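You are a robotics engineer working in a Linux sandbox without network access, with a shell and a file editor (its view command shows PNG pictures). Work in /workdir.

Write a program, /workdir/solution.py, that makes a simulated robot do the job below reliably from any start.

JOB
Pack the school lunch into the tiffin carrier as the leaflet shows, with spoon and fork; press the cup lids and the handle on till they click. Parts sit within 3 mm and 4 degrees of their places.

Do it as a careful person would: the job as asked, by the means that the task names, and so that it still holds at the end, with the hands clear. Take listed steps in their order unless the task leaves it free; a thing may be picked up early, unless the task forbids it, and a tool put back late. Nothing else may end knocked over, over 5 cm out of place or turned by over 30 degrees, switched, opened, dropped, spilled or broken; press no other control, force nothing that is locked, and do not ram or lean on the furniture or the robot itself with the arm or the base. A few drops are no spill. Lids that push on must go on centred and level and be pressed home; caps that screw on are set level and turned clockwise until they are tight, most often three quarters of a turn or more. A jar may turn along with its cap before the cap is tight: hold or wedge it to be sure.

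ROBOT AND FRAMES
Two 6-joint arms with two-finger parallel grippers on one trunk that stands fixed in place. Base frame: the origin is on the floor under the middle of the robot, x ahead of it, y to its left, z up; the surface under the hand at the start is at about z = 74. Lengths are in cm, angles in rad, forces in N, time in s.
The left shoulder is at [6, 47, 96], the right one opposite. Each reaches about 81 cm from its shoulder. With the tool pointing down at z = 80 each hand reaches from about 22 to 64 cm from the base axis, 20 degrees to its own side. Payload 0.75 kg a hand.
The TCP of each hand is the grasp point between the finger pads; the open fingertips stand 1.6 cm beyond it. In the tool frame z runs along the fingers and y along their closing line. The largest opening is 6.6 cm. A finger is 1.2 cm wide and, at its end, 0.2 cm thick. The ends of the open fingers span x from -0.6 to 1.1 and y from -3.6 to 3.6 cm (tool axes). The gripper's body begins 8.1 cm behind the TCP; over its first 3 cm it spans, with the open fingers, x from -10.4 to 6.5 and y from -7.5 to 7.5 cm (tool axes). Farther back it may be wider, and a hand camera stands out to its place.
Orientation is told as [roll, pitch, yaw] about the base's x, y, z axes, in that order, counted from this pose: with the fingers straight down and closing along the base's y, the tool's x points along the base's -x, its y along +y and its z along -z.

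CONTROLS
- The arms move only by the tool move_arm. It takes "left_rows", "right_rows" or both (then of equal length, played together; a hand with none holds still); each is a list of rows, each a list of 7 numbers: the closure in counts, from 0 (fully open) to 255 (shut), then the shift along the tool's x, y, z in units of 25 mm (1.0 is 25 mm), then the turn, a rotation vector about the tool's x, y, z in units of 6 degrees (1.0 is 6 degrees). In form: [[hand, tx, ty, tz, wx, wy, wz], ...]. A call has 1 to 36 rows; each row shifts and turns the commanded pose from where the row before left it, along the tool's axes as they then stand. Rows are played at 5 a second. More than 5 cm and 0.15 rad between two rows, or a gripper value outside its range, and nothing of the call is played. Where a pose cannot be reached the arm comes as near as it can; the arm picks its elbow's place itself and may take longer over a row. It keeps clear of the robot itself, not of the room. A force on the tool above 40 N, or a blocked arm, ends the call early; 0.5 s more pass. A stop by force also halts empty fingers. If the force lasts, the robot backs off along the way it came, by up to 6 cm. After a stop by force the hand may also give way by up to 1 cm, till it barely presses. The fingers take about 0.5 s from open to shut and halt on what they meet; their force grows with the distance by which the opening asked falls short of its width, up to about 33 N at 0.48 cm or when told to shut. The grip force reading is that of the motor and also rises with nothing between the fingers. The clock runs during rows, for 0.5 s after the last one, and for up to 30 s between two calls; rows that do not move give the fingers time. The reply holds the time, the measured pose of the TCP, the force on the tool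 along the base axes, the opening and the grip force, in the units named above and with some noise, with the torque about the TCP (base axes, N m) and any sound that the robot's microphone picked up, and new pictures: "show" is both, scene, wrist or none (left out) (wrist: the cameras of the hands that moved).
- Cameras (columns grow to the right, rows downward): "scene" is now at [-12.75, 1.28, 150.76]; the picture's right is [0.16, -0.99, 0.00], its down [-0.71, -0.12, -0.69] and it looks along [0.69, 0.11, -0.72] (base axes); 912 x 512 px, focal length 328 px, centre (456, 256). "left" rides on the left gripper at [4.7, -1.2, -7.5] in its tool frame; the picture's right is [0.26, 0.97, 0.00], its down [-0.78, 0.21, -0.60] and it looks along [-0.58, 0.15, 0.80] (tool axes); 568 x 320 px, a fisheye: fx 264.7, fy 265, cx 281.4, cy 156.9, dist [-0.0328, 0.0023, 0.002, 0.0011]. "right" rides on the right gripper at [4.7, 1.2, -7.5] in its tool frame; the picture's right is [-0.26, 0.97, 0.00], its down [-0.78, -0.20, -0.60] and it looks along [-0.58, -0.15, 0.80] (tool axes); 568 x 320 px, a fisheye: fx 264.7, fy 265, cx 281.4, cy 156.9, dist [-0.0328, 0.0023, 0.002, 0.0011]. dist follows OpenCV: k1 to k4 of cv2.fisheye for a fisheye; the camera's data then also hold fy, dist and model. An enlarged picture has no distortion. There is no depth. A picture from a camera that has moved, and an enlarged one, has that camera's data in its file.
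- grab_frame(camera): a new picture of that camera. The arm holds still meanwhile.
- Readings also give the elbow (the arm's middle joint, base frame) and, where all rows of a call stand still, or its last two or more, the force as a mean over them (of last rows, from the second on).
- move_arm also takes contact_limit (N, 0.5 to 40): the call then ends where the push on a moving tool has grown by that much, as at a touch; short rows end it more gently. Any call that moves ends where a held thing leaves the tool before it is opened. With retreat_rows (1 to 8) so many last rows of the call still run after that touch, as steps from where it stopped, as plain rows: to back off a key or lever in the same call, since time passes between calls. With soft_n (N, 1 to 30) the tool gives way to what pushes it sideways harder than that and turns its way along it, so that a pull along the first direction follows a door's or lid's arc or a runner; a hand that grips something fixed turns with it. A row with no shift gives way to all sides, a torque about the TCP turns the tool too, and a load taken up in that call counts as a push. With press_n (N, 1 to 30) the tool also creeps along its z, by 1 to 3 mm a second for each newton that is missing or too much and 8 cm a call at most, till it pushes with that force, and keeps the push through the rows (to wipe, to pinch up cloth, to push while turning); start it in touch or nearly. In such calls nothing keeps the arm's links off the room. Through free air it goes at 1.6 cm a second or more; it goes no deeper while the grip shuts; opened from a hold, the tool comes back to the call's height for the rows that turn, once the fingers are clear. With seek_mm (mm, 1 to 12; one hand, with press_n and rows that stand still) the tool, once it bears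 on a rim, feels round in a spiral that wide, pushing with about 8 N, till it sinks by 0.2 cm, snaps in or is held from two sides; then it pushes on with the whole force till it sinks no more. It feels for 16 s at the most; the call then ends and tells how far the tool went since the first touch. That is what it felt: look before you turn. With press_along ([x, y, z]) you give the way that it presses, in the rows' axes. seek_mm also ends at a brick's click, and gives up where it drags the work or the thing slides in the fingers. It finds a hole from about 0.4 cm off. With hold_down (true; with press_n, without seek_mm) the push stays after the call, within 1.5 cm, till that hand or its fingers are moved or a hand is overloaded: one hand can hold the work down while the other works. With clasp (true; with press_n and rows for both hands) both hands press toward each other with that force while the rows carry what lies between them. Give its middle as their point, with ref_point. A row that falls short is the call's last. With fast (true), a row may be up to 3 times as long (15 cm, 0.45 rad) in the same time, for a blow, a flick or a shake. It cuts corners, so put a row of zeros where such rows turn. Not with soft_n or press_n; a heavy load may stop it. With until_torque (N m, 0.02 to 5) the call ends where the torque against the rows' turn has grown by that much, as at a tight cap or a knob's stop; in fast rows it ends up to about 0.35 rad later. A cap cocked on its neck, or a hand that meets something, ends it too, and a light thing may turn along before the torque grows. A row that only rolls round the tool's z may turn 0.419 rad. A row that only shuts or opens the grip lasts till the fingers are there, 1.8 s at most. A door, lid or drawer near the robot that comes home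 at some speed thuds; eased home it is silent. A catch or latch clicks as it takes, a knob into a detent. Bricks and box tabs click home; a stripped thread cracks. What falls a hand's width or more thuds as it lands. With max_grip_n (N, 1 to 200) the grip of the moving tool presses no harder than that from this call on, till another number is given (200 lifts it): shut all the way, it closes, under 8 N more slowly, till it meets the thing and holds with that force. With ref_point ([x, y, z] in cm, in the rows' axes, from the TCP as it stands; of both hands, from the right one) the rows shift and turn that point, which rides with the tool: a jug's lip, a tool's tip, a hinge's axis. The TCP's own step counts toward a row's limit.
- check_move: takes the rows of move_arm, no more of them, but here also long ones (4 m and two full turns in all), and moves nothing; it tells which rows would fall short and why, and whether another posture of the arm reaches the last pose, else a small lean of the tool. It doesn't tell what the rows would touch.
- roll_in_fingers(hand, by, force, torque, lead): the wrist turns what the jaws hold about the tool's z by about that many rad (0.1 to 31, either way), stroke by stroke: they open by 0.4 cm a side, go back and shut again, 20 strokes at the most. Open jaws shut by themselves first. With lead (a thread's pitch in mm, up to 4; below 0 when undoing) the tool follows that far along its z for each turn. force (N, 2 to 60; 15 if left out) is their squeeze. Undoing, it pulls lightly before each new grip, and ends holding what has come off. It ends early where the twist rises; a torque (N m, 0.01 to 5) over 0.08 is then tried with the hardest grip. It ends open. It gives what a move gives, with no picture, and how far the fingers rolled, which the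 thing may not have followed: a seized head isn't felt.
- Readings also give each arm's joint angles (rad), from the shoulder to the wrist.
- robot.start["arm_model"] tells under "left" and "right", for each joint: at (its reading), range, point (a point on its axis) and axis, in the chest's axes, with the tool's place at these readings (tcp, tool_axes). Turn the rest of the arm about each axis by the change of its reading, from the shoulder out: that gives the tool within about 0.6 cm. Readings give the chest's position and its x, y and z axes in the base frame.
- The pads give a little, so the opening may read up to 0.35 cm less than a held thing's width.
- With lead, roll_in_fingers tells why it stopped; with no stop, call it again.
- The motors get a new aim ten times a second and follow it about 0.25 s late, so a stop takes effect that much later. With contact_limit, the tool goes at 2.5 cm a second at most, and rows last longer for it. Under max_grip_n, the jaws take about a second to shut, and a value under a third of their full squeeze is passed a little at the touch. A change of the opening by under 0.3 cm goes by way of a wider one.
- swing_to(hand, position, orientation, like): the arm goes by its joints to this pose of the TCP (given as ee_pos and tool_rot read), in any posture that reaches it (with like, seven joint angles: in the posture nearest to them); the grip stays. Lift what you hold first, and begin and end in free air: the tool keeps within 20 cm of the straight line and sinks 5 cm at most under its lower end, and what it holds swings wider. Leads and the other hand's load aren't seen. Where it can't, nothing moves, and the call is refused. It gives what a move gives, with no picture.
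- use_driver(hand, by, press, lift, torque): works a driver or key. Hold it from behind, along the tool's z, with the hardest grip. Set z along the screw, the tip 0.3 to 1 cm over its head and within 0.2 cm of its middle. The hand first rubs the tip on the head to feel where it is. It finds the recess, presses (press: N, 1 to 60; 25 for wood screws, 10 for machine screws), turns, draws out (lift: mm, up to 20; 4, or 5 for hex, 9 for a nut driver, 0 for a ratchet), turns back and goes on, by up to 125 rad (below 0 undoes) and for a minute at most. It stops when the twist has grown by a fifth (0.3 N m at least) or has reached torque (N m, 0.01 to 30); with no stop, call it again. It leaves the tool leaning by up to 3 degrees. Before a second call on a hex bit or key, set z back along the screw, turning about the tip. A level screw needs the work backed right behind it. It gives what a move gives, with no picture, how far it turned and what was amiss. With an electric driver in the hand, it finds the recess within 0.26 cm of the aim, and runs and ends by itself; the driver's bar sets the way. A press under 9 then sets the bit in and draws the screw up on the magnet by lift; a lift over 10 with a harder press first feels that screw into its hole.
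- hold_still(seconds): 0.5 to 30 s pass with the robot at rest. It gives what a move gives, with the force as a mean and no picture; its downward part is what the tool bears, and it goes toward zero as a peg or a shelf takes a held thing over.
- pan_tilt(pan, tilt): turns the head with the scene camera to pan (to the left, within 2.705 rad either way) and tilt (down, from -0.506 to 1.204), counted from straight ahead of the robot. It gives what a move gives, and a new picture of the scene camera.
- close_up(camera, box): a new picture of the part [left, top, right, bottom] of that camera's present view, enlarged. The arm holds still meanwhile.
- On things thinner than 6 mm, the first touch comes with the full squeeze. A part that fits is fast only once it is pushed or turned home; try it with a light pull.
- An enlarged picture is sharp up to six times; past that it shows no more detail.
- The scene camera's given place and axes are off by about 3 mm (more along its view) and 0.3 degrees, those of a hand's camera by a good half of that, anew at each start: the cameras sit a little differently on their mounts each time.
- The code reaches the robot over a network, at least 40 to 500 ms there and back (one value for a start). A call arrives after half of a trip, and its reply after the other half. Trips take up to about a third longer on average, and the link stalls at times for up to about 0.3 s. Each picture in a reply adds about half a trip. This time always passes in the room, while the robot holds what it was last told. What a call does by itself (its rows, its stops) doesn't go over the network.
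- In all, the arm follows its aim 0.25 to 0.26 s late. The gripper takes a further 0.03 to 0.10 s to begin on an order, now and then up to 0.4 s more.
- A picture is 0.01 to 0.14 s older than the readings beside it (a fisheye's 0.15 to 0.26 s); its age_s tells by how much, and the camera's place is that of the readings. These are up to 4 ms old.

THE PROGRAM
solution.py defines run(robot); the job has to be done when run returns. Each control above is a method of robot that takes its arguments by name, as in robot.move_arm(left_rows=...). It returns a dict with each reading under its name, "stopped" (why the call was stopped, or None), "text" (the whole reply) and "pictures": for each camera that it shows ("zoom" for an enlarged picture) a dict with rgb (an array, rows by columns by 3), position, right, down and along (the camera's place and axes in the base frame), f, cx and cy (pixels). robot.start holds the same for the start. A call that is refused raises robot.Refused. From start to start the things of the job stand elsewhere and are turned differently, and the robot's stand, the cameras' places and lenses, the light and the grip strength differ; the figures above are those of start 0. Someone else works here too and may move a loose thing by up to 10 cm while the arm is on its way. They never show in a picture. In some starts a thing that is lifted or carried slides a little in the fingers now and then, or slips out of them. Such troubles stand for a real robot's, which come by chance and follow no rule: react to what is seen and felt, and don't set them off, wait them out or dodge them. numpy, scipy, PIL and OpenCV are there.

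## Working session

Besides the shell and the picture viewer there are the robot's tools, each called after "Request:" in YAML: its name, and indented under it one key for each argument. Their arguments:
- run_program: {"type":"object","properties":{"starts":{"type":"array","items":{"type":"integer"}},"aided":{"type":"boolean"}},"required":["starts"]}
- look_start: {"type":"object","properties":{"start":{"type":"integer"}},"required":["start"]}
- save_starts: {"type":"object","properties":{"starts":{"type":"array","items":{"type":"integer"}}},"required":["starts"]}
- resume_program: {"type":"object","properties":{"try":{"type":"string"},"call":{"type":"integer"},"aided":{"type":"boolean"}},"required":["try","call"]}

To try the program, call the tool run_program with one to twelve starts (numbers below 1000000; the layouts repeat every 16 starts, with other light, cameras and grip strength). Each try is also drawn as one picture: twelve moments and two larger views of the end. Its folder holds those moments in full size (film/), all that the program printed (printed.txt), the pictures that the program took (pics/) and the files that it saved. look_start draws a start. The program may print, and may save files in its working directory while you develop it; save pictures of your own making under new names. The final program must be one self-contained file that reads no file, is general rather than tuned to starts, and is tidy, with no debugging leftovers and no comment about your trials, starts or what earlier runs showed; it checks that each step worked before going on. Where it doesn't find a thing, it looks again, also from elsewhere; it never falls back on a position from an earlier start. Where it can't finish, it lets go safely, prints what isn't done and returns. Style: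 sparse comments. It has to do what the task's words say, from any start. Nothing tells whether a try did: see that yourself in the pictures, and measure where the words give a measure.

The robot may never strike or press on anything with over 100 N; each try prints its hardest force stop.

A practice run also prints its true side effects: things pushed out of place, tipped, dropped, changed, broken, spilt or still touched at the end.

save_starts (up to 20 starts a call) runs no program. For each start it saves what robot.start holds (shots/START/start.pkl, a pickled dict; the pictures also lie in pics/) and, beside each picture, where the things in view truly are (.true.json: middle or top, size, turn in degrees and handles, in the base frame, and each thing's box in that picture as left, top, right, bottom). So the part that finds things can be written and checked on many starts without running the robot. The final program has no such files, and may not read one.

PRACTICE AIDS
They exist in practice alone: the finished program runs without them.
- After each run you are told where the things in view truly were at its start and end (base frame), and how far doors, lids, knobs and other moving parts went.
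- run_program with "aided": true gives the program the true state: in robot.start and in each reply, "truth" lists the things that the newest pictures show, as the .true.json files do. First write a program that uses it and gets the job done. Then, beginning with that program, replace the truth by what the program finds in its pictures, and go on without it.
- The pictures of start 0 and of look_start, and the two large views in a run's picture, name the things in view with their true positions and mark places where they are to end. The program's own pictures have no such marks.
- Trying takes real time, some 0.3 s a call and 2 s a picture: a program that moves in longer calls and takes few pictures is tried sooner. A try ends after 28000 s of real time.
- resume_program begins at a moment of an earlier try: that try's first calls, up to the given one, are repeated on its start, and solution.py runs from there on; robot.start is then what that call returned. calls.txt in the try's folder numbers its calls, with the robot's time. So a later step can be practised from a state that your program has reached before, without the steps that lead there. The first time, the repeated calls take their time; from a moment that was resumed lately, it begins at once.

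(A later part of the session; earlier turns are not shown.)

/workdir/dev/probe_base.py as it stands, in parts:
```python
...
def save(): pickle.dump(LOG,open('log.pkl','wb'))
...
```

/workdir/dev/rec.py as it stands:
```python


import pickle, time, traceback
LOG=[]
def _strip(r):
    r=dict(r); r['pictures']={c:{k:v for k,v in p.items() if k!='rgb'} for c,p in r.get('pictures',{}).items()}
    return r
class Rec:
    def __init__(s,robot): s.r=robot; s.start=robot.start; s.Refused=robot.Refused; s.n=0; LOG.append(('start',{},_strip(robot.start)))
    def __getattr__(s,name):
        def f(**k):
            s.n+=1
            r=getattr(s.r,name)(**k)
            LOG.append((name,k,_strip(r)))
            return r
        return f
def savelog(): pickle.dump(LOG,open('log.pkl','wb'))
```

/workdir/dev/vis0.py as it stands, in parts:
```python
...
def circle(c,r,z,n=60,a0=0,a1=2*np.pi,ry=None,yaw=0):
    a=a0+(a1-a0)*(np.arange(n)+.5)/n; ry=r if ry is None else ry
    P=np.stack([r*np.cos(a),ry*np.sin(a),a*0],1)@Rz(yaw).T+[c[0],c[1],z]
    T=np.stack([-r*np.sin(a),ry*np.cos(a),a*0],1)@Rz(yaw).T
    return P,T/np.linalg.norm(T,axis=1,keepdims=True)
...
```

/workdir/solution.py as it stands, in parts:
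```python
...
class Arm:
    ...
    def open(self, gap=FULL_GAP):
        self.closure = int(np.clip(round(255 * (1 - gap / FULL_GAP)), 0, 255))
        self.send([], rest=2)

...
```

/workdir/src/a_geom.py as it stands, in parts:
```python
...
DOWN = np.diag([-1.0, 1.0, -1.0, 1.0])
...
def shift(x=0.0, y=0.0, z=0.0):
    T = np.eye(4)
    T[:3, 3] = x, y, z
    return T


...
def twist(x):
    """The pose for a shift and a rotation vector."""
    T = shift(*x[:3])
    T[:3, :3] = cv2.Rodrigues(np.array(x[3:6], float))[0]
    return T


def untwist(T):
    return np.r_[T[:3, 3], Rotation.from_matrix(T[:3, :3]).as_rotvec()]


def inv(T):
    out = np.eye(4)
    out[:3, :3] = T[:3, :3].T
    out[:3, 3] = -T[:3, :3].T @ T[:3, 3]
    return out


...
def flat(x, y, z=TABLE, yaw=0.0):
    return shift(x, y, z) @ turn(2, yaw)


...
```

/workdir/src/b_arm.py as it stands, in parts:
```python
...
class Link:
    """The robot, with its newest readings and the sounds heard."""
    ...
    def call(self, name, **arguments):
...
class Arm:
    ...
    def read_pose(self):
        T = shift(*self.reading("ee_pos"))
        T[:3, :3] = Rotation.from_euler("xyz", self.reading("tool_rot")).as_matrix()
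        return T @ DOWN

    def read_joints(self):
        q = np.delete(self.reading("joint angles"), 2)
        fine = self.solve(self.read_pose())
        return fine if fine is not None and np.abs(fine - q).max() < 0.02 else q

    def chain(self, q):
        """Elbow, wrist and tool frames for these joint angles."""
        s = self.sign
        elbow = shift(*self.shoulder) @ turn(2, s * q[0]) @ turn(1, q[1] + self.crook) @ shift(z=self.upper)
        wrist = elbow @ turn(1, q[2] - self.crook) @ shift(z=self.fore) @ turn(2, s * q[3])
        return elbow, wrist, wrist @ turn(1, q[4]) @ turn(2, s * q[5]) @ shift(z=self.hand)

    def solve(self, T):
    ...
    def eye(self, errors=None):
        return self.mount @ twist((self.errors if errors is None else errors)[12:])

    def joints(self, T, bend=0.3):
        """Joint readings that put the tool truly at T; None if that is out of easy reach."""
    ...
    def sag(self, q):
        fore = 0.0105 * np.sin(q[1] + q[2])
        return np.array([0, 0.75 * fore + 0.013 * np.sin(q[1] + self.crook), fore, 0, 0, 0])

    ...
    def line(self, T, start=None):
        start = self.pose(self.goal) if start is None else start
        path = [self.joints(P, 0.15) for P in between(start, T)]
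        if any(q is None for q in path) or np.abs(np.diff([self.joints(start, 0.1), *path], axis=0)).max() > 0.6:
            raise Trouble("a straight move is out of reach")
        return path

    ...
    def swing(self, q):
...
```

View /workdir/pics/a.png

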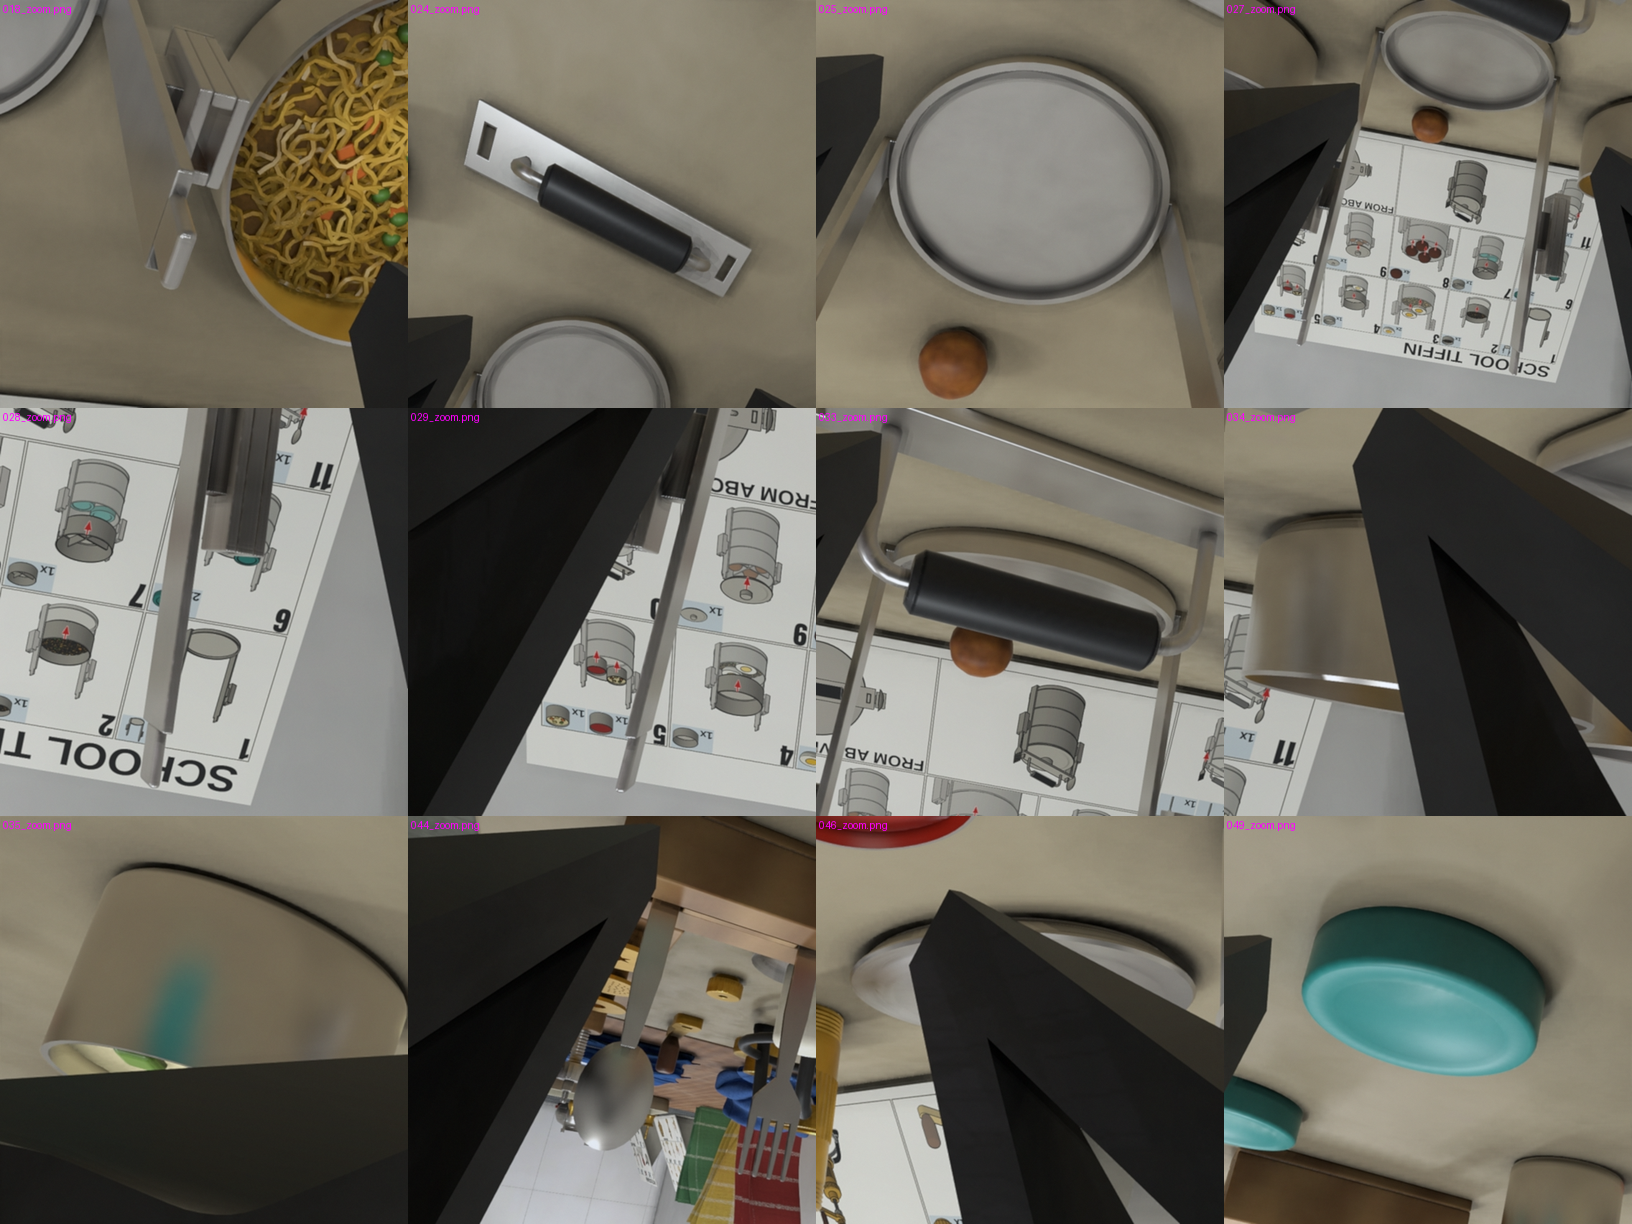

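View /workdir/pics/b.png

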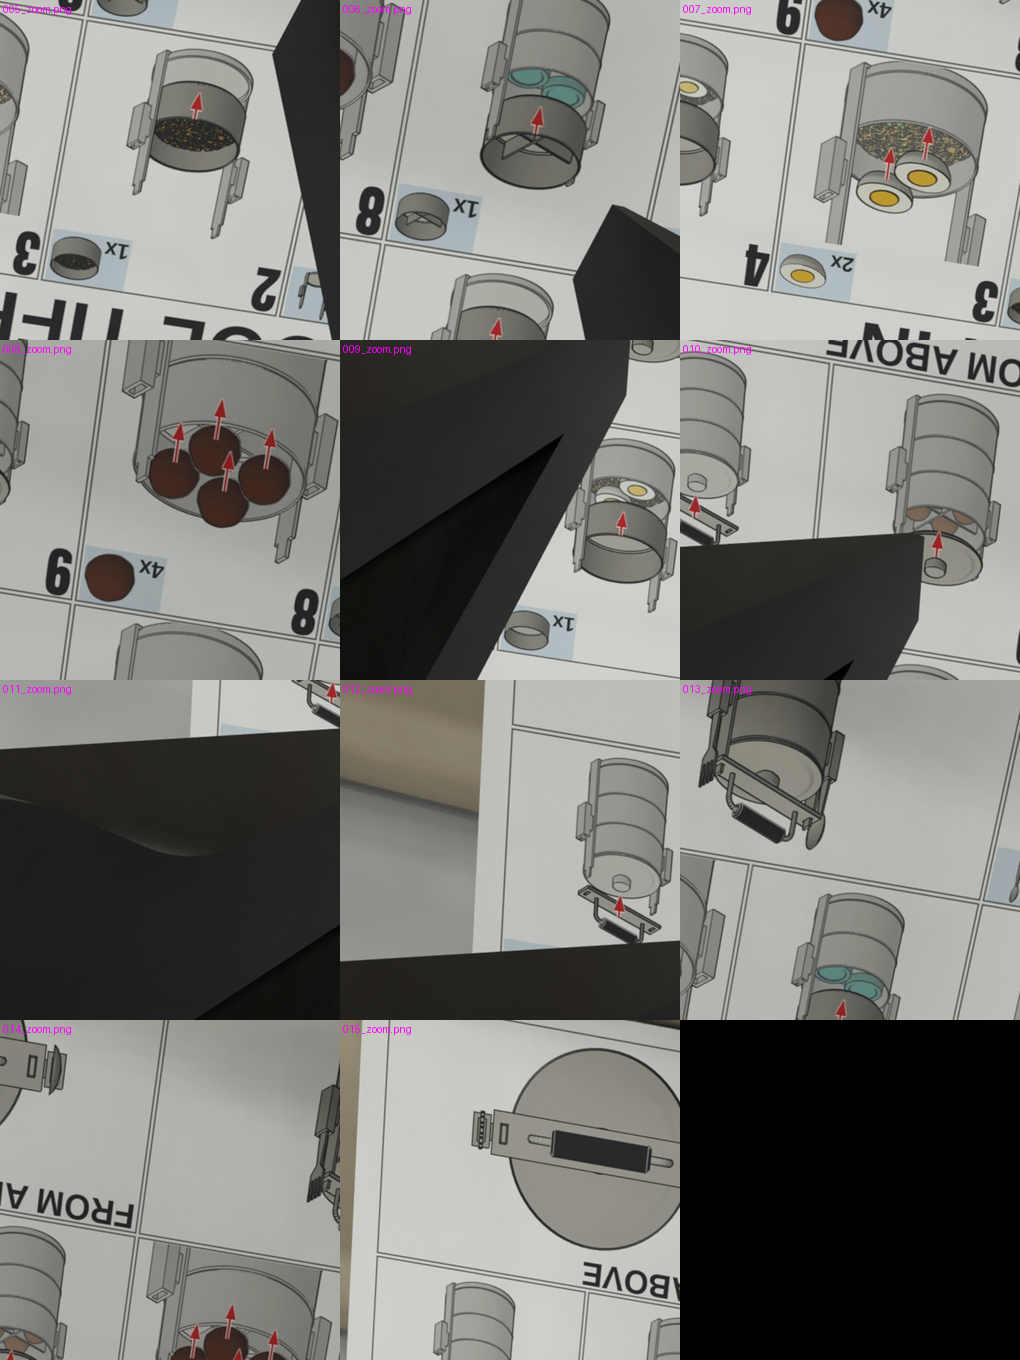

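```bash
cd /workdir && sed -n '/^def run/,$p' runs/008_start2/solution.py; head -c 2500 runs/008_start2/out.txt; python3 -c "
import pickle
L=pickle.load(open('runs/008_start2/log.pkl','rb'))
print(L[100][2]['text']); print(L[100][2].keys())"
```

```text
def run(robot):
    try: go(Rec(robot))
    except Exception: traceback.print_exc()
    savelog()
def go(robot):
    link=Link(robot); L=Arm(link,'left'); R=Arm(link,'right')
    print(L.shoulder,L.upper,L.fore,L.hand,L.crook,R.crook, open('/workdir/NOTES.md').read()[:10])
    R.swing(R.joints(flat(30,-35,105)@DOWN))
    p=link.call('pan_tilt',pan=0.11,tilt=0.2)['pictures']['scene']
    c=np.array([45,10,134.]); d=unit(c-p['position']); z=unit(np.cross(d,UP))
    T=np.eye(4); T[:3,:3]=np.column_stack([np.cross(d,z),d,z]); T[:3,3]=c+z*6
    q=L.solve(T); print(q); q[5]=-2.95; L.swing(q)
    for a in np.linspace(-2.95,2.95,16):
        q=q.copy(); q[5]=a; L.follow([q],rest=2)
        link.call('close_up',camera='scene',box=[456-150,256-85,456+150,256+85])
    L.swing(L.joints(flat(45,30,102)@DOWN))
    rng=np.random.default_rng(1); out=[]
    for i in range(24):
        T=flat(rng.uniform(38,52),rng.uniform(22,45),101,rng.uniform(-.8,.8))@turn(1,-rng.uniform(0,.4))@DOWN
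        L.move(T,3); e0=L.miss(T); n=robot.n; ok=L.settle(T); n1=robot.n-n
        T=shift(z=-3)@T; L.move(T,.8); e1=L.miss(T); n=robot.n; ok2=L.settle(T,close=.03); e2=L.miss(T)
        out.append(f'{np.round(e0[0],2)} {n1} {np.round(e1[0],2)} {np.round(e1[1]*1e3)} {robot.n-n} {np.round(e2[0],2)} {np.round(L.bias*1e3)}')
    for g in (6,5,4,3,2,1,.5,.8,1,0): L.open(g); out.append(f'gap {g} {L.closure} {L.gap}')
    open('out.txt','w').write('\n'.join(out))
[-0.11  0.03  0.32] 1 [ 0.13 -0.07 -0.12] [-0. -5. -2.] 2 [0.01 0.   0.07] [ 0. -5.  1. -0. -1.  2.]
[ 0.12 -0.22 -0.09] 4 [-0.16 -0.06  0.02] [ 1. -1.  0.] 2 [-0.02 -0.   -0.05] [ 4. -5.  5. -2. -4.  5.]
[ 0.08 -0.05 -0.01] 1 [0.05 0.07 0.06] [6. 2. 0.] 7 [ 0.01 -0.01 -0.01] [ 1. -2. -2. -0.  2. -1.]
[-0.16  0.17  0.13] 8 [-0.14 -0.08 -0.07] [ 1.  6. -5.] 8 [-0.02  0.02  0.07] [-2. -7.  8.  4. -7. -5.]
[ 0.1  -0.01  0.  ] 8 [-0.   -0.17 -0.14] [-2. -4.  1.] 7 [ 0.02 -0.01 -0.01] [-1. -5. -2.  3. -2. -2.]
[-0.04  0.07 -0.2 ] 1 [-0.    0.01  0.02] [-2. -6. -3.] 0 [-0.    0.01  0.02] [-2. -3. -0.  2.  0.  0.]
[ 0.01  0.04 -0.11] 8 [ 0.    0.01 -0.1 ] [ 0. -4. -8.] 0 [ 0.    0.01 -0.1 ] [ 1. -3.  2. -0. -2.  3.]
[ 0.03  0.36 -0.1 ] 1 [-0.08 -0.18  0.07] [-0.  3. -0.] 5 [ 0.01  0.03 -0.04] [ 1. -4.  2. -1. -2. -3.]
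[-0.07  0.1   0.24] 8 [-0.09 -0.08  0.04] [-5.  2.  1.] 8 [0.02 0.16 0.  ] [ 0. -5.  3.  6. -2. -4.]
[-0.02  0.04  0.03] 0 [-0.01  0.03  0.02] [ 5. -2.  3.] 0 [-0.01  0.03  0.02] [ 0. -5.  3.  6. -2. -4.]
[ 0.03  0.21 -0.05] 7 [ 0.05  0.02 -0.11] [ 0. -1.  2.] 8 [-0.01 -0.05 -0.08] [ 0. -2.  1.  1. -4. -1.]
[-0.07 -0.01  0.15] 4 [-0.1  -0.13 -0.15] [ 2.  4. -6.] 7 [0.01 0.01 0.02] [-2. -4.  4. -0. -7. -3.]
[ 0.21 -0.11  0.02] 5 [-0.1   0.07 -0.03] [-1.  3.  5.] 8 [ 0.04 -0.04  0.14] [  1.  -2.   4.   1. -10.   1.]
[-0.13  0.1   0.09] 1 [-0.01 -0.03 -0.02] [ 2. -1.  2.] 0 [-0.01 -0.03 -0.02] [-3. -3.  3.  4. -3. -3.]
[ 0.06 -0.2  -0.02] 8 [-0.04  0.04 -0.14] [ 4.  2. -1.] 4 [ 0.01 -0.   -0.01] [ 2. -3.  6. -2. -5.  0.]
[-0.12 -0.17  0.17] 2 [0.12 0.13 0.06] [4. 4. 8.] 3 [-0.    0.02  0.09] [-1. -4.  1.  1. -5. -1.]
[ 0.06  0.09 -0.32] 5 [-0.16 -0.1   0.  ] [-5. -3. -2.] 4 [-0.01 -0.01 -0.05] [ 0. -3.  1.  5. -2. -3.]
[ 0.11  0.21 -0.04] 1 [-0.07 -0.13  0.04] [-0. -1. -6.] 8 [ 0.04 -0.02  0.  ] [-4. -5.  2.  6. -2. -5.]
[-0.03 -0.04 -0.12] 6 [ 0.01 -0.02  0.25] [-1. -3.  0.] 8 [-0.05 -0.01 -0.11] [-1. -4.  1.  1. -2. -4.]
[-0.16  0.19 -0.03] 8 [ 0.13  0.17 -0.07] [10.  5. -4.] 8 [-0.    0.06 -0.02] [-0. -3.  1.  2. -6. -4.]
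[-0.07  0.11 -0.24] 8 [-0.07  0.1  -0.01] [ 4.  3. -1.] 8 [-0.11  0.07 -0.13] [-2. -7.  1.  2. -3.  0.]
[ 0.02 -0.15 -0.29] 4 [-0.05 -0.02 -0.1 ] [7. 9. 4.] 8 [-0.06  0.04  0.12] [-2. -6.  5.  3. -4. -4.]
[-0.05  0.07  0.03] 3 [ 0.05  0.08 -0.08] [ 1.  4. -1.] 8 [-0.04  0.06  0.02] [-1. -2.  4. -0. -4. -8.]
[-0.01 -0.04  0.07] 0 [-0.01  0.01  0.11] [-3.  2.  3.] 8 [ 0.03 -0.06  0.05] [ -1. -11.  11.  -0.  -6.  -3.]
gap 6 23 5.99
gat: 133.9
left_ee_pos: [51.55, 38.62, 100.91]
left_tool_rot: [-0.004, -0.112, 0.068]
left_force: [9.2, -2.0, 1.8]
left_ft_torque: [0.07, 0.03, 0.08]
left_finger_gap: 6.59
left_finger_force: 0.0
left_joint angles: [0.194, 0.29, 0.0, 1.358, -0.026, 1.388, 0.264]
left_elbow: [19.71, 44.28, 123.17]
right_ee_pos: [30.0, -34.95, 105.04]
right_tool_rot: [-0.002, 0.002, -0.003]
right_force: [0.8, -0.2, 0.5]
right_ft_torque: [0.06, -0.01, -0.03]
right_finger_gap: 6.61
right_finger_force: 0.1
right_joint angles: [0.466, -0.297, 0.0, 1.915, 0.0, 1.525, 0.468]
right_elbow: [3.16, -48.58, 126.24]
left joints allow a turn about the tool's z of: [3.316, -2.793]
chest position: [-0.03, 0.01, 96.0]
chest axes: [[1.0, 0.0, 0.0], [0.0, 1.0, 0.0], [0.0, 0.0, 1.0]]
head pan, tilt: [0.11, 0.199]
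dict_keys(['stopped', 'text', 't', 'left_ee_pos', 'left_tool_rot', 'left_force', 'left_ft_torque', 'left_finger_gap', 'left_finger_force', 'left_joint angles', 'left_elbow', 'right_ee_pos', 'right_tool_rot', 'right_force', 'right_ft_torque', 'right_finger_gap', 'right_finger_force', 'right_joint angles', 'right_elbow', "left joints allow a turn about the tool's z of", 'chest position', 'chest axes', 'head pan, tilt', 'pictures'])
```

```bash
cd /workdir && cat > dev/t10.py <<'EOF'
import pickle,sys
exec(open('/workdir/src/a_geom.py').read()); exec(open('/workdir/src/b_arm.py').read())
LOG=pickle.load(open(sys.argv[1],'rb'))
class K: now=LOG[0][2]
k=K(); L=Arm(k,'left'); aim=None; D=[]
for n,a,r in LOG[1:]:
    if 'left_ee_pos' not in r: continue
    k.now=r
    if n=='swing_to' and a['hand']=='left':
        aim=shift(*a['position']); aim[:3,:3]=Rotation.from_euler('xyz',a['orientation']).as_matrix(); aim=aim@DOWN
    if n=='move_arm' and 'left_rows' in a:
        for row in a['left_rows']: aim=aim@twist(np.r_[np.array(row[1:4])*2.5,np.array(row[4:])*np.radians(6)])
        D.append((len(a['left_rows']),L.solve(aim),L.read_joints(),np.array(r['chest position']),r['t']))
np.set_printoptions(linewidth=200,suppress=True,precision=1)
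if __name__=='__main__':
  for i in range(42,76):
    n,c,q,ch,t=D[i]; print('%2d'%n,'dc',np.round((c-D[i-1][1])*1e3,1),'dq',np.round((q-D[i-1][2])*1e3,1),'e',np.round((c-q+L.sag(q))*1e3,1),(ch-[0,0,96]).round(2)*10)
EOF
python3 dev/t10.py runs/008_start2/log.pkl
```

```text
 2 dc [  8.5 -23.6  22.7  -3.4  -9.4  11.6] dq [  0.4  -9.3  16.1  -1.8 -15.1   0.8] e [  3.2 -15.3   7.3  -3.6   3.2   6.6] [-0.3  0.1  0. ]
 2 dc [  1.5  23.8 -22.1  -1.4  13.4   2.9] dq [-0.5  3.  -4.8 -2.3 13.7  2.3] e [ 5.2  5.6 -9.9 -2.6  2.9  7.2] [-0.3  0.1  0. ]
 2 dc [ 1.9  1.5 -2.2  1.6 -9.5  1.1] dq [ 1.   2.2 -6.5 -1.8 -2.   3.7] e [ 6.2  4.9 -5.6  0.7 -4.7  4.5] [-0.3  0.1  0. ]
 2 dc [ 1.1 -3.8 19.   4.7 -1.9 -9.9] dq [ 2.9  0.4  8.9  3.6 -7.8  1.3] e [ 4.4  0.7  4.4  1.8  1.2 -6.7] [-0.3  0.1  0. ]
 2 dc [ -7.2  -8.2 -20.2  -3.6  10.3  -3. ] dq [ -0.2   0.1  -9.2   1.2  14.4 -11.2] e [-2.7 -7.6 -6.5 -2.9 -2.9  1.5] [-0.3  0.1  0. ]
 2 dc [ -3.   -9.6  19.2  -3.4 -13.2  14. ] dq [ -1.4  -1.8   1.6  -6.2 -10.8   9.7] e [ -4.3 -15.4  11.2  -0.2  -5.3   5.8] [-0.3  0.1  0. ]
 7 dc [ -0.   43.2  76.2   3.7 -99.2 -11.1] dq [  -2.2   24.2   76.7    4.2 -101.5   -2.3] e [-2.1  3.6 10.4 -0.7 -3.  -2.9] [-0.3  0.1  0. ]
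 2 dc [ 9.8  0.   1.4  2.   9.2 -2.3] dq [ 3.9  0.8  1.4 -1.5  6.7  0.5] e [ 3.8  2.9 10.4  2.8 -0.5 -5.7] [-0.3  0.1  0. ]
 2 dc [-7.7 -8.5  0.2  1.8 -8.1 -2.7] dq [-0.2 -0.3  1.   1.2 -0.6 -0.7] e [-3.6 -5.4  9.6  3.4 -8.  -7.7] [-0.3  0.1  0. ]
 2 dc [-2.7 -5.4 -6.4  0.8 -1.7 -2.1] dq [ 0.1 -0.6  0.6 -0.2 -7.1 -3.7] e [ -6.5 -10.2   2.6   4.5  -2.6  -6.2] [-0.3  0.1  0. ]
 2 dc [ -1.2   1.3 -11.2   1.   10.    4.8] dq [-0.7  0.2 -9.1  1.  14.2  1. ] e [-7.  -9.   0.6  4.5 -6.8 -2.5] [-0.3  0.1  0. ]
 2 dc [ -0.7  -0.3  22.3   0.2 -13.4  -0.2] dq [  1.7   0.2   7.3  -1.6 -12.8   2.2] e [-9.4 -9.6 15.5  6.4 -7.4 -4.9] [-0.3  0.1  0. ]
 2 dc [-2.  -2.8  0.4  1.5  8.9 -5.6] dq [-3.3 -0.3  4.   2.5  0.7 -5.4] e [ -8.1 -12.1  11.9   5.4   0.9  -5.1] [-0.3  0.1  0. ]
 2 dc [  3.7   0.6 -18.8  -1.6   2.4  10.5] dq [-2.  -0.1 -7.3 -1.5  8.2  6.7] e [ -2.4 -11.3   0.4   5.3  -5.   -1.3] [-0.3  0.1  0. ]
 2 dc [  7.1   2.   19.    1.8 -10.2 -10.9] dq [  0.2   0.1   6.8   7.5 -10.9  -8.3] e [ 4.5 -9.3 12.6 -0.3 -4.3 -3.8] [-0.3  0.1  0. ]
 6 dc [ 260.5   37.7 -157.4  -28.3  195.6  118.6] dq [ 263.1   21.4 -138.2  -29.1  191.1  119.3] e [ 2.   7.4 -6.4  0.6  0.2 -4.5] [-0.3  0.1  0. ]
 2 dc [  0.    3.9  -4.8  -1.4   3.3 -11.2] dq [ 0.9  5.1 -4.8 -0.3  1.8 -7. ] e [ 1.1  6.3 -6.3 -0.5  1.8 -8.7] [-0.3  0.1  0. ]
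 2 dc [-4.1 -2.5 -0.9 -1.1  1.9 10.4] dq [ 0.4  1.3 -5.7 -1.1  9.3 -1.2] e [-3.5  2.5 -1.5 -0.5 -5.6  3. ] [-0.3  0.1  0. ]
 2 dc [ -5.6 -17.1  19.6  -0.2 -11.5   3.4] dq [ -5.9  -1.3   7.9   0.2 -13.5   1. ] e [ -3.1 -13.3  10.2  -0.9  -3.6   5.4] [-0.3  0.1  0. ]
 2 dc [ 11.7  -2.1 -18.7  -0.4  11.3   2.6] dq [ 1.6 -3.6 -3.1 -2.8  9.5  6.3] e [  7.  -11.8  -5.3   1.5  -1.8   1.7] [-0.3  0.1  0. ]
 2 dc [  2.5  22.7  -0.2   5.9  -8.3 -10.4] dq [ 2.1  9.4 -4.5  4.8 -4.7 -7.2] e [ 7.4  1.5 -1.   2.6 -5.4 -1.5] [-0.3  0.1  0. ]
 2 dc [  0.8 -24.9  19.4  -6.    6.9  11.4] dq [ 7.  -9.9 10.2 -7.1 -0.5  9.9] e [  1.2 -13.6   8.2   3.7   2.   -0. ] [-0.3  0.1  0. ]
 2 dc [-12.8  23.  -20.7   7.7   2.4 -12.6] dq [-2.6  5.7 -9.   8.8  1.7 -6. ] e [-9.1  3.8 -3.5  2.6  2.8 -6.7] [-0.3  0.1  0. ]
 2 dc [ -2.8 -20.4  18.5  -7.3   0.5   1.1] dq [-7.6 -0.6  1.9  0.2  6.8 -5.6] e [ -4.2 -15.9  13.1  -4.9  -3.5  -0. ] [-0.3  0.1  0. ]
 7 dc [   0.    40.4   76.6    0.5 -104.1   -1.4] dq [ -0.2  20.1  72.9  -3.9 -94.1   0.5] e [ -4.1   4.5  16.7  -0.5 -13.4  -1.8] [-0.3  0.1  0. ]
 2 dc [11.4  0.3  3.8 -0.5 -8.  11.9] dq [  2.    0.4  12.8  -2.3 -19.3   4.8] e [ 5.3  4.4  7.7  1.3 -2.2  5.3] [-0.3  0.1  0. ]
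 2 dc [  1.8  -0.4 -22.4   5.6  13.4   0.1] dq [ 2.1 -0.5 -7.9  3.7 11.6  2.7] e [ 5.   4.6 -6.8  3.2 -0.4  2.6] [-0.3  0.1  0. ]
 2 dc [  0.1   0.7  -0.1  -4.7  -7.9 -10.1] dq [ 1.5  1.8 -2.5 -1.  -4.3  1.9] e [ 3.7  3.5 -4.3 -0.5 -4.  -9.4] [-0.3  0.1  0. ]
 2 dc [ -6.3 -14.4  18.   -1.1   7.4  -3.6] dq [ -0.6  -1.3   8.4   1.8   0.  -10.3] e [-2.  -9.6  5.2 -3.5  3.4 -2.7] [-0.3  0.1  0. ]
 2 dc [ -3.3  -0.2 -20.7  -2.    1.7  12.6] dq [-0.2 -1.2 -9.4 -3.1  8.5  1. ] e [-5.1 -8.5 -6.1 -2.4 -3.5  8.9] [-0.3  0.1  0. ]
 2 dc [ -0.4  13.2  18.8   1.7 -11.3   3.8] dq [ -0.2   0.9   7.1  -3.2 -11.1  11.9] e [-5.3  3.8  5.6  2.5 -3.7  0.7] [-0.3  0.1  0. ]
 2 dc [ -0.3   1.5 -18.9   5.8   9.6 -13.7] dq [-1.3 -0.4 -3.1  5.7  4.7 -5.4] e [ -4.3   5.6 -10.2   2.7   1.3  -7.7] [-0.3  0.1  0. ]
 8 dc [  60.5  119.1 -209.3 -207.1 -159.   583.3] dq [  53.9  118.7 -211.1 -204.1 -155.8  570.5] e [ 2.3  7.7 -8.1 -0.3 -2.   5.1] [-0.3  0.1  0. ]
 2 dc [-2.1  2.2 14.  -0.7  8.   2.3] dq [-0.2  7.4 -3.4 -1.1 12.6  5.7] e [ 0.3  2.6  9.3  0.  -6.6  1.7] [-0.3  0.1  0. ]
```

```bash
cd /workdir && cat > dev/t11.py <<'EOF'
import pickle,sys
exec(open('/workdir/src/a_geom.py').read()); exec(open('/workdir/src/b_arm.py').read())
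LOG=pickle.load(open('runs/008_start2/log.pkl','rb'))
class K: now=LOG[0][2]
k=K(); L=Arm(k,'left'); aim=None; D=[]
def jac(q):
    T=L.chain(q)[2]; J=np.zeros((6,6))
    for j in range(6):
        d=np.zeros(6); d[j]=1e-5; B=L.chain(q+d)[2]; J[:3,j]=(B[:3,3]-T[:3,3])/100e-5; W=B[:3,:3]@T[:3,:3].T; J[3:,j]=np.array([W[2,1],W[0,2],W[1,0]])/1e-5
    return J
for n,a,r in LOG[1:]:
    if 'left_ee_pos' not in r: continue
    k.now=r
    if n=='swing_to' and a['hand']=='left':
        aim=shift(*a['position']); aim[:3,:3]=Rotation.from_euler('xyz',a['orientation']).as_matrix(); aim=aim@DOWN
    if n=='move_arm' and 'left_rows' in a:
        S=[]
        for row in a['left_rows']:
            x=np.r_[np.array(row[1:4])*2.5,np.array(row[4:])*np.radians(6)]
            S+=[L.solve(aim@twist(x/2))]; aim=aim@twist(x); S+=[L.solve(aim)]
        q=L.read_joints(); D.append((np.array(S),q,jac(q)))
D=D[17:-10]
def cmds(w,lam,tp,tr,sub,it=30):
    c=D[0][0][-1].copy(); out=[]
    for S,q,J in D:
        W=np.r_[1,1,1,w,w,w][:,None]*J; G=np.linalg.solve(W.T@W+lam**2*np.eye(6),W.T@W); C=[]
        for s in (S if sub==2 else S[1::2]):
            for _ in range(it):
                e=J@(s-c)
                if e[:3]@e[:3]<tp*tp and e[3:]@e[3:]<tr*tr: break
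                c=c+G@(s-c)
            C.append(c)
        out.append(np.array(C))
    return out
Q=np.array([d[1] for d in D]); SG=np.array([L.sag(q) for q in Q])
def score(C,show=False):
    end=np.array([c[-1] for c in C]); e=(end-Q+SG)[1:]; dq=np.diff(Q,axis=0); res=[];par=[]
    small=np.array([len(c)<=4 for c in C])[1:]
    for j in range(6):
        e0=(e[:,j]+dq[:,j])[small]; ej=e[small,j]
        B,O=np.meshgrid(np.arange(0,14,.4)*1e-3,np.arange(-6,6,.4)*1e-3)
        r=np.abs(np.clip(e0,(O-B)[...,None],(O+B)[...,None])-ej).mean(-1); i=np.unravel_index(r.argmin(),r.shape); res.append(r[i]*1e3); par.append((B[i]*1e3,O[i]*1e3))
    if show: print(np.round(res,2),np.round(par,1).tolist())
    return sum(res)
score(cmds(1,0,1e-9,1e-9,1),1)
R=[]
rng=np.random.default_rng(0)
for i in range(500):
    p=(np.exp(rng.uniform(np.log(.05),0)),np.exp(rng.uniform(np.log(.005),np.log(.2))),rng.choice([2e-4,3e-4,5e-4,1e-3,1.5e-3,2e-3]),rng.choice([.002,.003,.005,.01,.015,.02,.03]),rng.choice([1,2]))
    R.append((score(cmds(*p)),p))
R.sort()
for s,p in R[:12]: print(round(s,2),np.round(p,4))
score(cmds(*R[0][1]),1)
EOF
time python3 dev/t11.py
```

```text
[0.87 1.54 2.71 1.97 2.76 2.56] [[6.0, -0.4], [11.6, -4.8], [8.0, 2.8], [2.0, 1.2], [1.6, -3.2], [4.0, -2.0]]
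12.35 [6.418e-01 1.015e-01 3.000e-04 2.000e-03 2.000e+00]
12.36 [6.057e-01 9.120e-02 3.000e-04 3.000e-03 2.000e+00]
12.36 [4.63e-01 9.22e-02 2.00e-04 1.00e-02 2.00e+00]
12.37 [5.22e-02 7.60e-03 3.00e-04 3.00e-03 1.00e+00]
12.37 [6.96e-02 9.50e-03 2.00e-04 3.00e-03 1.00e+00]
12.37 [4.650e-01 1.158e-01 2.000e-04 3.000e-03 1.000e+00]
12.38 [5.6e-02 7.6e-03 2.0e-04 1.0e-02 1.0e+00]
12.38 [7.53e-02 1.58e-02 1.50e-03 3.00e-03 2.00e+00]
12.38 [5.92e-02 1.20e-02 3.00e-04 3.00e-03 2.00e+00]
12.38 [0.0792 0.0115 0.001  0.005  1.    ]
12.38 [1.125e-01 2.000e-02 2.000e-04 3.000e-02 2.000e+00]
12.38 [5.194e-01 2.890e-02 2.000e-04 1.000e-02 1.000e+00]
[0.85 1.56 2.67 1.96 2.76 2.55] [[6.0, -0.4], [11.2, -4.8], [7.6, 2.8], [2.0, 1.2], [1.2, -3.2], [4.0, -2.0]]
real	0m42.785s
user	0m37.390s
sys	0m5.469s
```

```bash
cd /workdir && cat > dev/t12.py <<'EOF'
import sys; sys.argv=['','runs/008_start2/log.pkl']
__name__='x'; exec(open('dev/t10.py').read())
D=D[17:-10]; ims=[]
for j in range(6):
    im=np.full((400,500,3),255,np.uint8)
    for g in range(-30,31,5): cv2.line(im,(250+g*8,0),(250+g*8,400),(200,200,200) if g else (0,0,0)); cv2.line(im,(0,200-g*8),(500,200-g*8),(200,200,200) if g else (0,0,0))
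    for i in range(1,len(D)):
        n,c,q,_,_=D[i]
        if n>2: continue
        e0=(c-D[i-1][2]+L.sag(q))[j]*1e3; dq=(q-D[i-1][2])[j]*1e3; dc=(c-D[i-1][1])[j]*1e3
        cv2.circle(im,(int(250+e0*8),int(200-dq*8)),3,(255,0,0) if dc>4 else (0,0,255) if dc<-4 else (0,160,0),-1)
    ims.append(im)
from PIL import Image
Image.fromarray(np.vstack([np.hstack(ims[:3]),np.hstack(ims[3:])])).save('pics/a.png')
EOF
python3 dev/t12.py
```

```text
(no output)
```

View /workdir/pics/a.png

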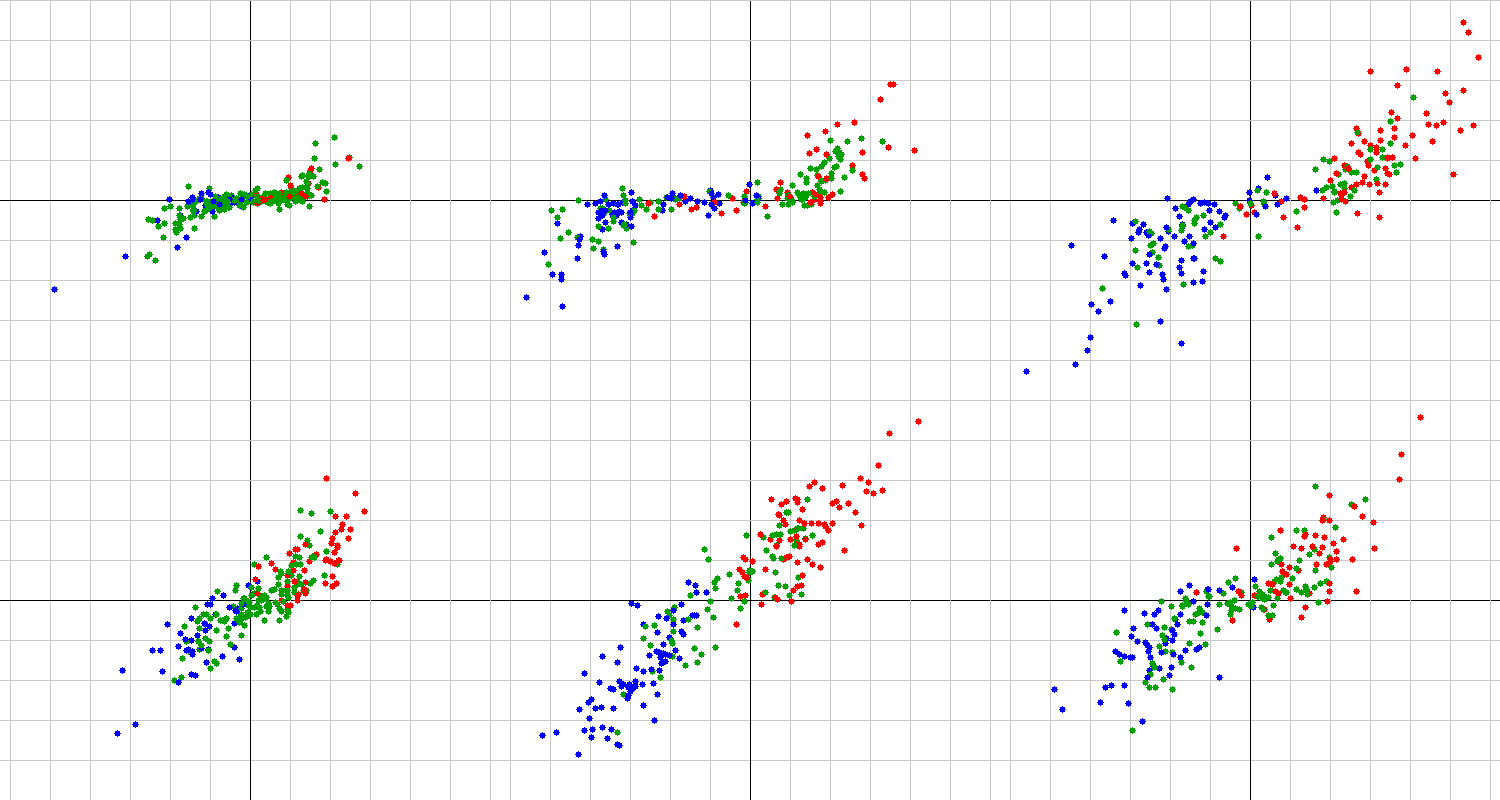

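```bash
cd /workdir && cat > dev/t12.py <<'EOF'
import sys; sys.argv=['','runs/008_start2/log.pkl']
__name__='x'; exec(open('dev/t10.py').read())
Rr=[r for n,a,r in LOG[40:] if 'left_ee_pos' in r]
np.set_printoptions(precision=2)
print(np.std([r['right_tool_rot'] for r in Rr],0)*1e3,np.std([r['right_ee_pos'] for r in Rr],0),np.std([r['right_joint angles'] for r in Rr],0)*1e3,np.std([r['right_force'] for r in Rr],0))
d=[]
for r in Rr:
    k.now=r; d.append(L.read_joints()-np.delete(r['left_joint angles'],2))
print(np.mean(d,0)*1e3,np.std(d,0)*1e3)
# residual of play model, its correlations and task-space image
D=D[17:-10]; B=np.array([6,11.4,7.6,2,1.4,4])*1e-3; O=np.array([-.4,-4.8,2.8,1.2,-3.2,-2])*1e-3
res=[];task=[];dcs=[]
for i in range(1,len(D)):
    n,c,q,_,_=D[i]
    if n>2: continue
    m=c-L.sag(q)-O; p=np.clip(D[i-1][2],m-B,m+B); res.append(q-p); task.append(untwist(inv(L.chain(p)[2])@L.chain(q)[2])); dcs.append(c-D[i-1][1])
res=np.array(res);task=np.array(task);dcs=np.array(dcs)
print(res.std(0)*1e3); print(np.corrcoef(res.T)); print(task.std(0)*[10,10,10,1e3,1e3,1e3])
print([np.corrcoef(res[1:,j],res[:-1,j])[0,1].round(2) for j in range(6)])
print(np.linalg.lstsq(dcs,res,rcond=None)[0].T)
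EOF
python3 dev/t12.py
```

```text
[0.   0.85 0.45] [0.   0.01 0.01] [0.   0.68 0.   0.   0.   0.   0.97] [0.5  0.5  0.49]
[ 0.2   0.8  -1.07 -0.38 -0.5   0.95] [0.68 0.79 1.04 1.01 1.09 1.13]
[1.28 9.8  7.13 2.54 3.46 3.3 ]
[[ 1.   -0.04 -0.04 -0.33 -0.1   0.39]
 [-0.04  1.   -0.26 -0.08  0.07  0.06]
 [-0.04 -0.26  1.    0.01 -0.32 -0.02]
 [-0.33 -0.08  0.01  1.    0.08 -0.57]
 [-0.1   0.07 -0.32  0.08  1.   -0.02]
 [ 0.39  0.06 -0.02 -0.57 -0.02  1.  ]]
[ 2.12  1.64  4.62 12.29  9.1   3.4 ]
[np.float64(0.19), np.float64(0.45), np.float64(0.11), np.float64(0.17), np.float64(0.13), np.float64(0.18)]
[[-0.02 -0.    0.   -0.03 -0.   -0.02]
 [-0.02 -0.6  -0.12  0.19 -0.12 -0.  ]
 [-0.08 -0.09 -0.36  0.   -0.02 -0.03]
 [ 0.   -0.01 -0.01 -0.04  0.02  0.01]
 [-0.1  -0.06 -0.06  0.06 -0.08  0.06]
 [-0.02  0.01  0.   -0.01 -0.02 -0.05]]
```

```bash
cd /workdir && sed -i 's/m=c-L.sag(q)-O/m=c+L.sag(q)-O/' dev/t12.py && cat >> dev/t12.py <<'EOF'
print(np.round(res[:30]*1e3).T)
print([ (r['right_tool_rot'],r['right_joint angles']) for r in Rr[:400:40]])
EOF
python3 dev/t12.py
```

```text
[0.   0.85 0.45] [0.   0.01 0.01] [0.   0.68 0.   0.   0.   0.   0.97] [0.5  0.5  0.49]
[ 0.2   0.8  -1.07 -0.38 -0.5   0.95] [0.68 0.79 1.04 1.01 1.09 1.13]
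[1.28 2.18 3.67 2.54 3.46 3.3 ]
[[ 1.    0.01  0.08 -0.33 -0.1   0.39]
 [ 0.01  1.   -0.51 -0.04  0.29  0.08]
 [ 0.08 -0.51  1.    0.02 -0.65 -0.04]
 [-0.33 -0.04  0.02  1.    0.08 -0.57]
 [-0.1   0.29 -0.65  0.08  1.   -0.02]
 [ 0.39  0.08 -0.04 -0.57 -0.02  1.  ]]
[0.76 0.59 0.96 2.55 2.84 2.68]
[np.float64(0.19), np.float64(0.17), np.float64(0.24), np.float64(0.17), np.float64(0.13), np.float64(0.18)]
[[-0.02 -0.    0.   -0.03 -0.   -0.02]
 [-0.01  0.   -0.02  0.04 -0.01 -0.  ]
 [-0.01  0.04  0.03 -0.07  0.06 -0.04]
 [ 0.   -0.01 -0.01 -0.04  0.02  0.01]
 [-0.1  -0.06 -0.06  0.06 -0.08  0.06]
 [-0.02  0.01  0.   -0.01 -0.02 -0.05]]
[[ 0.  0.  3.  0. -0. -2. -4. -2.  0. -0.  0.  1. -1.  0. -1.  0.  2. -1.  0. -1. -1.  1. -0. -1.  2. -0.  0.  1.  3.  2.]
 [ 2. -0. -8. -3. -0. -4. -2. -1. -0.  0.  0. -1.  0. -1. -1.  1. -0.  8. -1.  1.  2.  0.  0. -1.  1. -0. -1.  0.  0. -0.]
 [ 2.  1. 12.  3. -1.  1. -2.  1. -1.  2.  2.  4.  7.  3.  5. -0.  3. -5.  3.  5.  1.  6.  2. -1.  0.  1.  1. -5. -5. -1.]
 [ 3.  4. -1.  1. -2.  4.  4.  0. -1.  0. -2.  1.  3.  2.  0.  1. -1.  2.  3.  2. -2.  1.  2. -1. -1. -0. -1. -1. -3. -2.]
 [-1.  0. -8.  4.  3. -1.  3. -3.  2. -1.  1. -5. -7. -0. -5. -0. -6.  1. -8. -5.  0. -6.  1.  1. -1.  3. -2.  5.  3. -3.]
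 [-5. -6.  3.  2.  2. -4. -8. -2. -4. -1.  1.  1. -2.  0. -1. -0.  3. -2. -5. -5. -3.  1. -8. -4.  0.  2.  0.  1.  2. -1.]]
[([-0.002, 0.002, -0.003], [0.466, -0.295, 0.0, 1.915, 0.0, 1.525, 0.469]), ([-0.002, 0.002, -0.003], [0.466, -0.297, 0.0, 1.915, 0.0, 1.525, 0.468]), ([-0.002, 0.0, -0.002], [0.466, -0.297, 0.0, 1.915, 0.0, 1.525, 0.468]), ([-0.002, 0.0, -0.002], [0.466, -0.297, 0.0, 1.915, 0.0, 1.525, 0.466]), ([-0.002, 0.0, -0.002], [0.466, -0.297, 0.0, 1.915, 0.0, 1.525, 0.466]), ([-0.002, 0.0, -0.002], [0.466, -0.297, 0.0, 1.915, 0.0, 1.525, 0.466]), ([-0.002, 0.0, -0.002], [0.466, -0.297, 0.0, 1.915, 0.0, 1.525, 0.466]), ([-0.002, 0.0, -0.002], [0.466, -0.297, 0.0, 1.915, 0.0, 1.525, 0.466])]
```

```bash
cd /workdir
cat > dev/exp1.py <<'EOF'
def run(robot):
    try: go(Rec(robot))
    except Exception: traceback.print_exc()
    savelog()
def go(robot):
    link=Link(robot); L=Arm(link,'left'); R=Arm(link,'right'); out=[]
    R.swing(R.joints(flat(30,-35,105)@DOWN))
    T=flat(48,28,98,-.3)@DOWN
    L.swing(L.joints(T))
    def rows(rs,**k):
        link.call('move_arm',left_rows=rs,**k); return untwist(inv(T)@L.read_pose())*[10,10,10,1e3,1e3,1e3]
    for name,step,n,rest in (('1e-3mm',1e-4,1,1),('.1mm',.01,1,1),('.3mm',.03,1,1),('1mm',.1,1,1),('3mm',.3,1,1),('10x.1mm',.01,10,1),('1mm rest0',.1,1,0),('1mm rest4',.1,1,4)):
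        rows([[0,0,0,-1,0,0,0]]*2); rows([[0,0,0,.4,0,0,0]]*3)
        X=np.array([rows([[0,0,0,step/2.5,0,0,0]]*n+[[0]*7]*rest) for i in range(12)])
        out.append(name+' '+str(np.round(np.diff(X,axis=0).std(0)/1.41,2))+str(np.round(np.diff(X,axis=0).mean(0),2)))
        rows([[0,0,0,(.8-step*n*12/2.5)/2,0,0,0]]*2)
    open('out.txt','w').write('\n'.join(out))
EOF
cat src/a_geom.py src/b_arm.py dev/rec.py dev/exp1.py > solution.py
```

```text
(no output)
```

Request:
run_program:
  starts: [2]

```text
start 2: the program ran to its end; ended at 161 s after 122 calls; force stops 0; side effects: none; picture: runs/009_start2/film.png
truly, at the start (base frame, cm): tiffin carrier frame middle [52.9, 22.5, 83.8], turned -90.0 degrees; noodle tin middle [55.1, 38.8, 76.8], turned 94.0 degrees; plain tin middle [57.8, 54.4, 76.8], turned 83.0 degrees; divided tin middle [56.4, 5.9, 76.8], turned 104.0 degrees; tiffin carrier lid middle [59.3, -10.5, 75.4], turned 102.0 degrees; boiled egg half middle [34.5, 38.4, 75.3], turned -90.0 degrees; boiled egg half middle [35.9, 48.8, 75.3], turned -148.0 degrees; sweet rice fritter middle [31.1, 25.8, 75.4], turned -62.0 degrees; sweet rice fritter middle [29.2, 42.3, 75.6], turned 97.0 degrees; sweet rice fritter middle [32.7, 60.1, 75.4], turned -64.0 degrees; sweet rice fritter middle [63.2, 20.8, 75.4], turned -119.0 degrees; stew cup middle [42.6, 10.3, 75.5], turned 68.0 degrees; sauce cup middle [43.8, -0.3, 75.5], turned 78.0 degrees; tiffin spoon middle [35.0, -11.8, 81.1], turned -88.0 degrees; tiffin fork middle [41.4, -11.6, 81.1], turned -88.0 degrees; carrier handle middle [41.7, 22.0, 76.4], turned -100.0 degrees
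truly, at the end (base frame, cm): tiffin carrier frame middle [52.9, 22.5, 83.8], turned -90.0 degrees; noodle tin middle [55.1, 38.8, 76.8], turned 94.0 degrees; plain tin middle [57.8, 54.4, 76.8], turned 83.0 degrees; divided tin middle [56.4, 5.9, 76.8], turned 104.0 degrees; tiffin carrier lid middle [59.3, -10.5, 75.4], turned 102.0 degrees; boiled egg half middle [34.5, 38.4, 75.3], turned -90.0 degrees; boiled egg half middle [35.9, 48.8, 75.3], turned -148.0 degrees; sweet rice fritter middle [31.1, 25.8, 75.4], turned -62.0 degrees; sweet rice fritter middle [29.2, 42.3, 75.6], turned 97.0 degrees; sweet rice fritter middle [32.7, 60.1, 75.4], turned -64.0 degrees; sweet rice fritter middle [63.2, 20.8, 75.4], turned -119.0 degrees; stew cup middle [42.6, 10.3, 75.5], turned 68.0 degrees; sauce cup middle [43.8, -0.3, 75.5], turned 78.0 degrees; tiffin spoon middle [35.0, -11.8, 81.1], turned -88.0 degrees; tiffin fork middle [41.4, -11.6, 81.1], turned -88.0 degrees; carrier handle middle [41.7, 22.0, 76.4], turned -100.0 degrees
```

```bash
cd /workdir && cat runs/009_start2/out.txt
```

```text
1e-3mm [0.07 0.03 0.08 0.   0.44 0.  ][ 0.08  0.05  0.11  0.    0.27 -0.  ]
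.1mm [0.11 0.04 0.1  0.   0.44 0.  ][ 0.05  0.01  0.17  0.    0.27 -0.  ]
.3mm [0.14 0.1  0.31 0.   0.73 0.  ][ 0.1  -0.01  0.4  -0.    0.18  0.  ]
1mm [0.31 0.1  0.55 0.   1.14 0.  ][-0.07  0.    0.69  0.   -0.73  0.  ]
3mm [0.35 0.13 0.55 0.2  1.57 0.3 ][ 0.05 -0.    2.65  0.09 -0.82  0.  ]
10x.1mm [0.24 0.11 0.31 0.41 1.1  0.3 ][-0.05 -0.02  0.65  0.18 -0.64 -0.  ]
1mm rest0 [0.28 0.08 0.52 0.   1.29 0.  ][ 0.16  0.03  1.09 -0.    0.36 -0.  ]
1mm rest4 [0.23 0.1  0.37 0.   1.48 0.  ][ 0.04  0.04  0.84 -0.   -0.27  0.  ]
```

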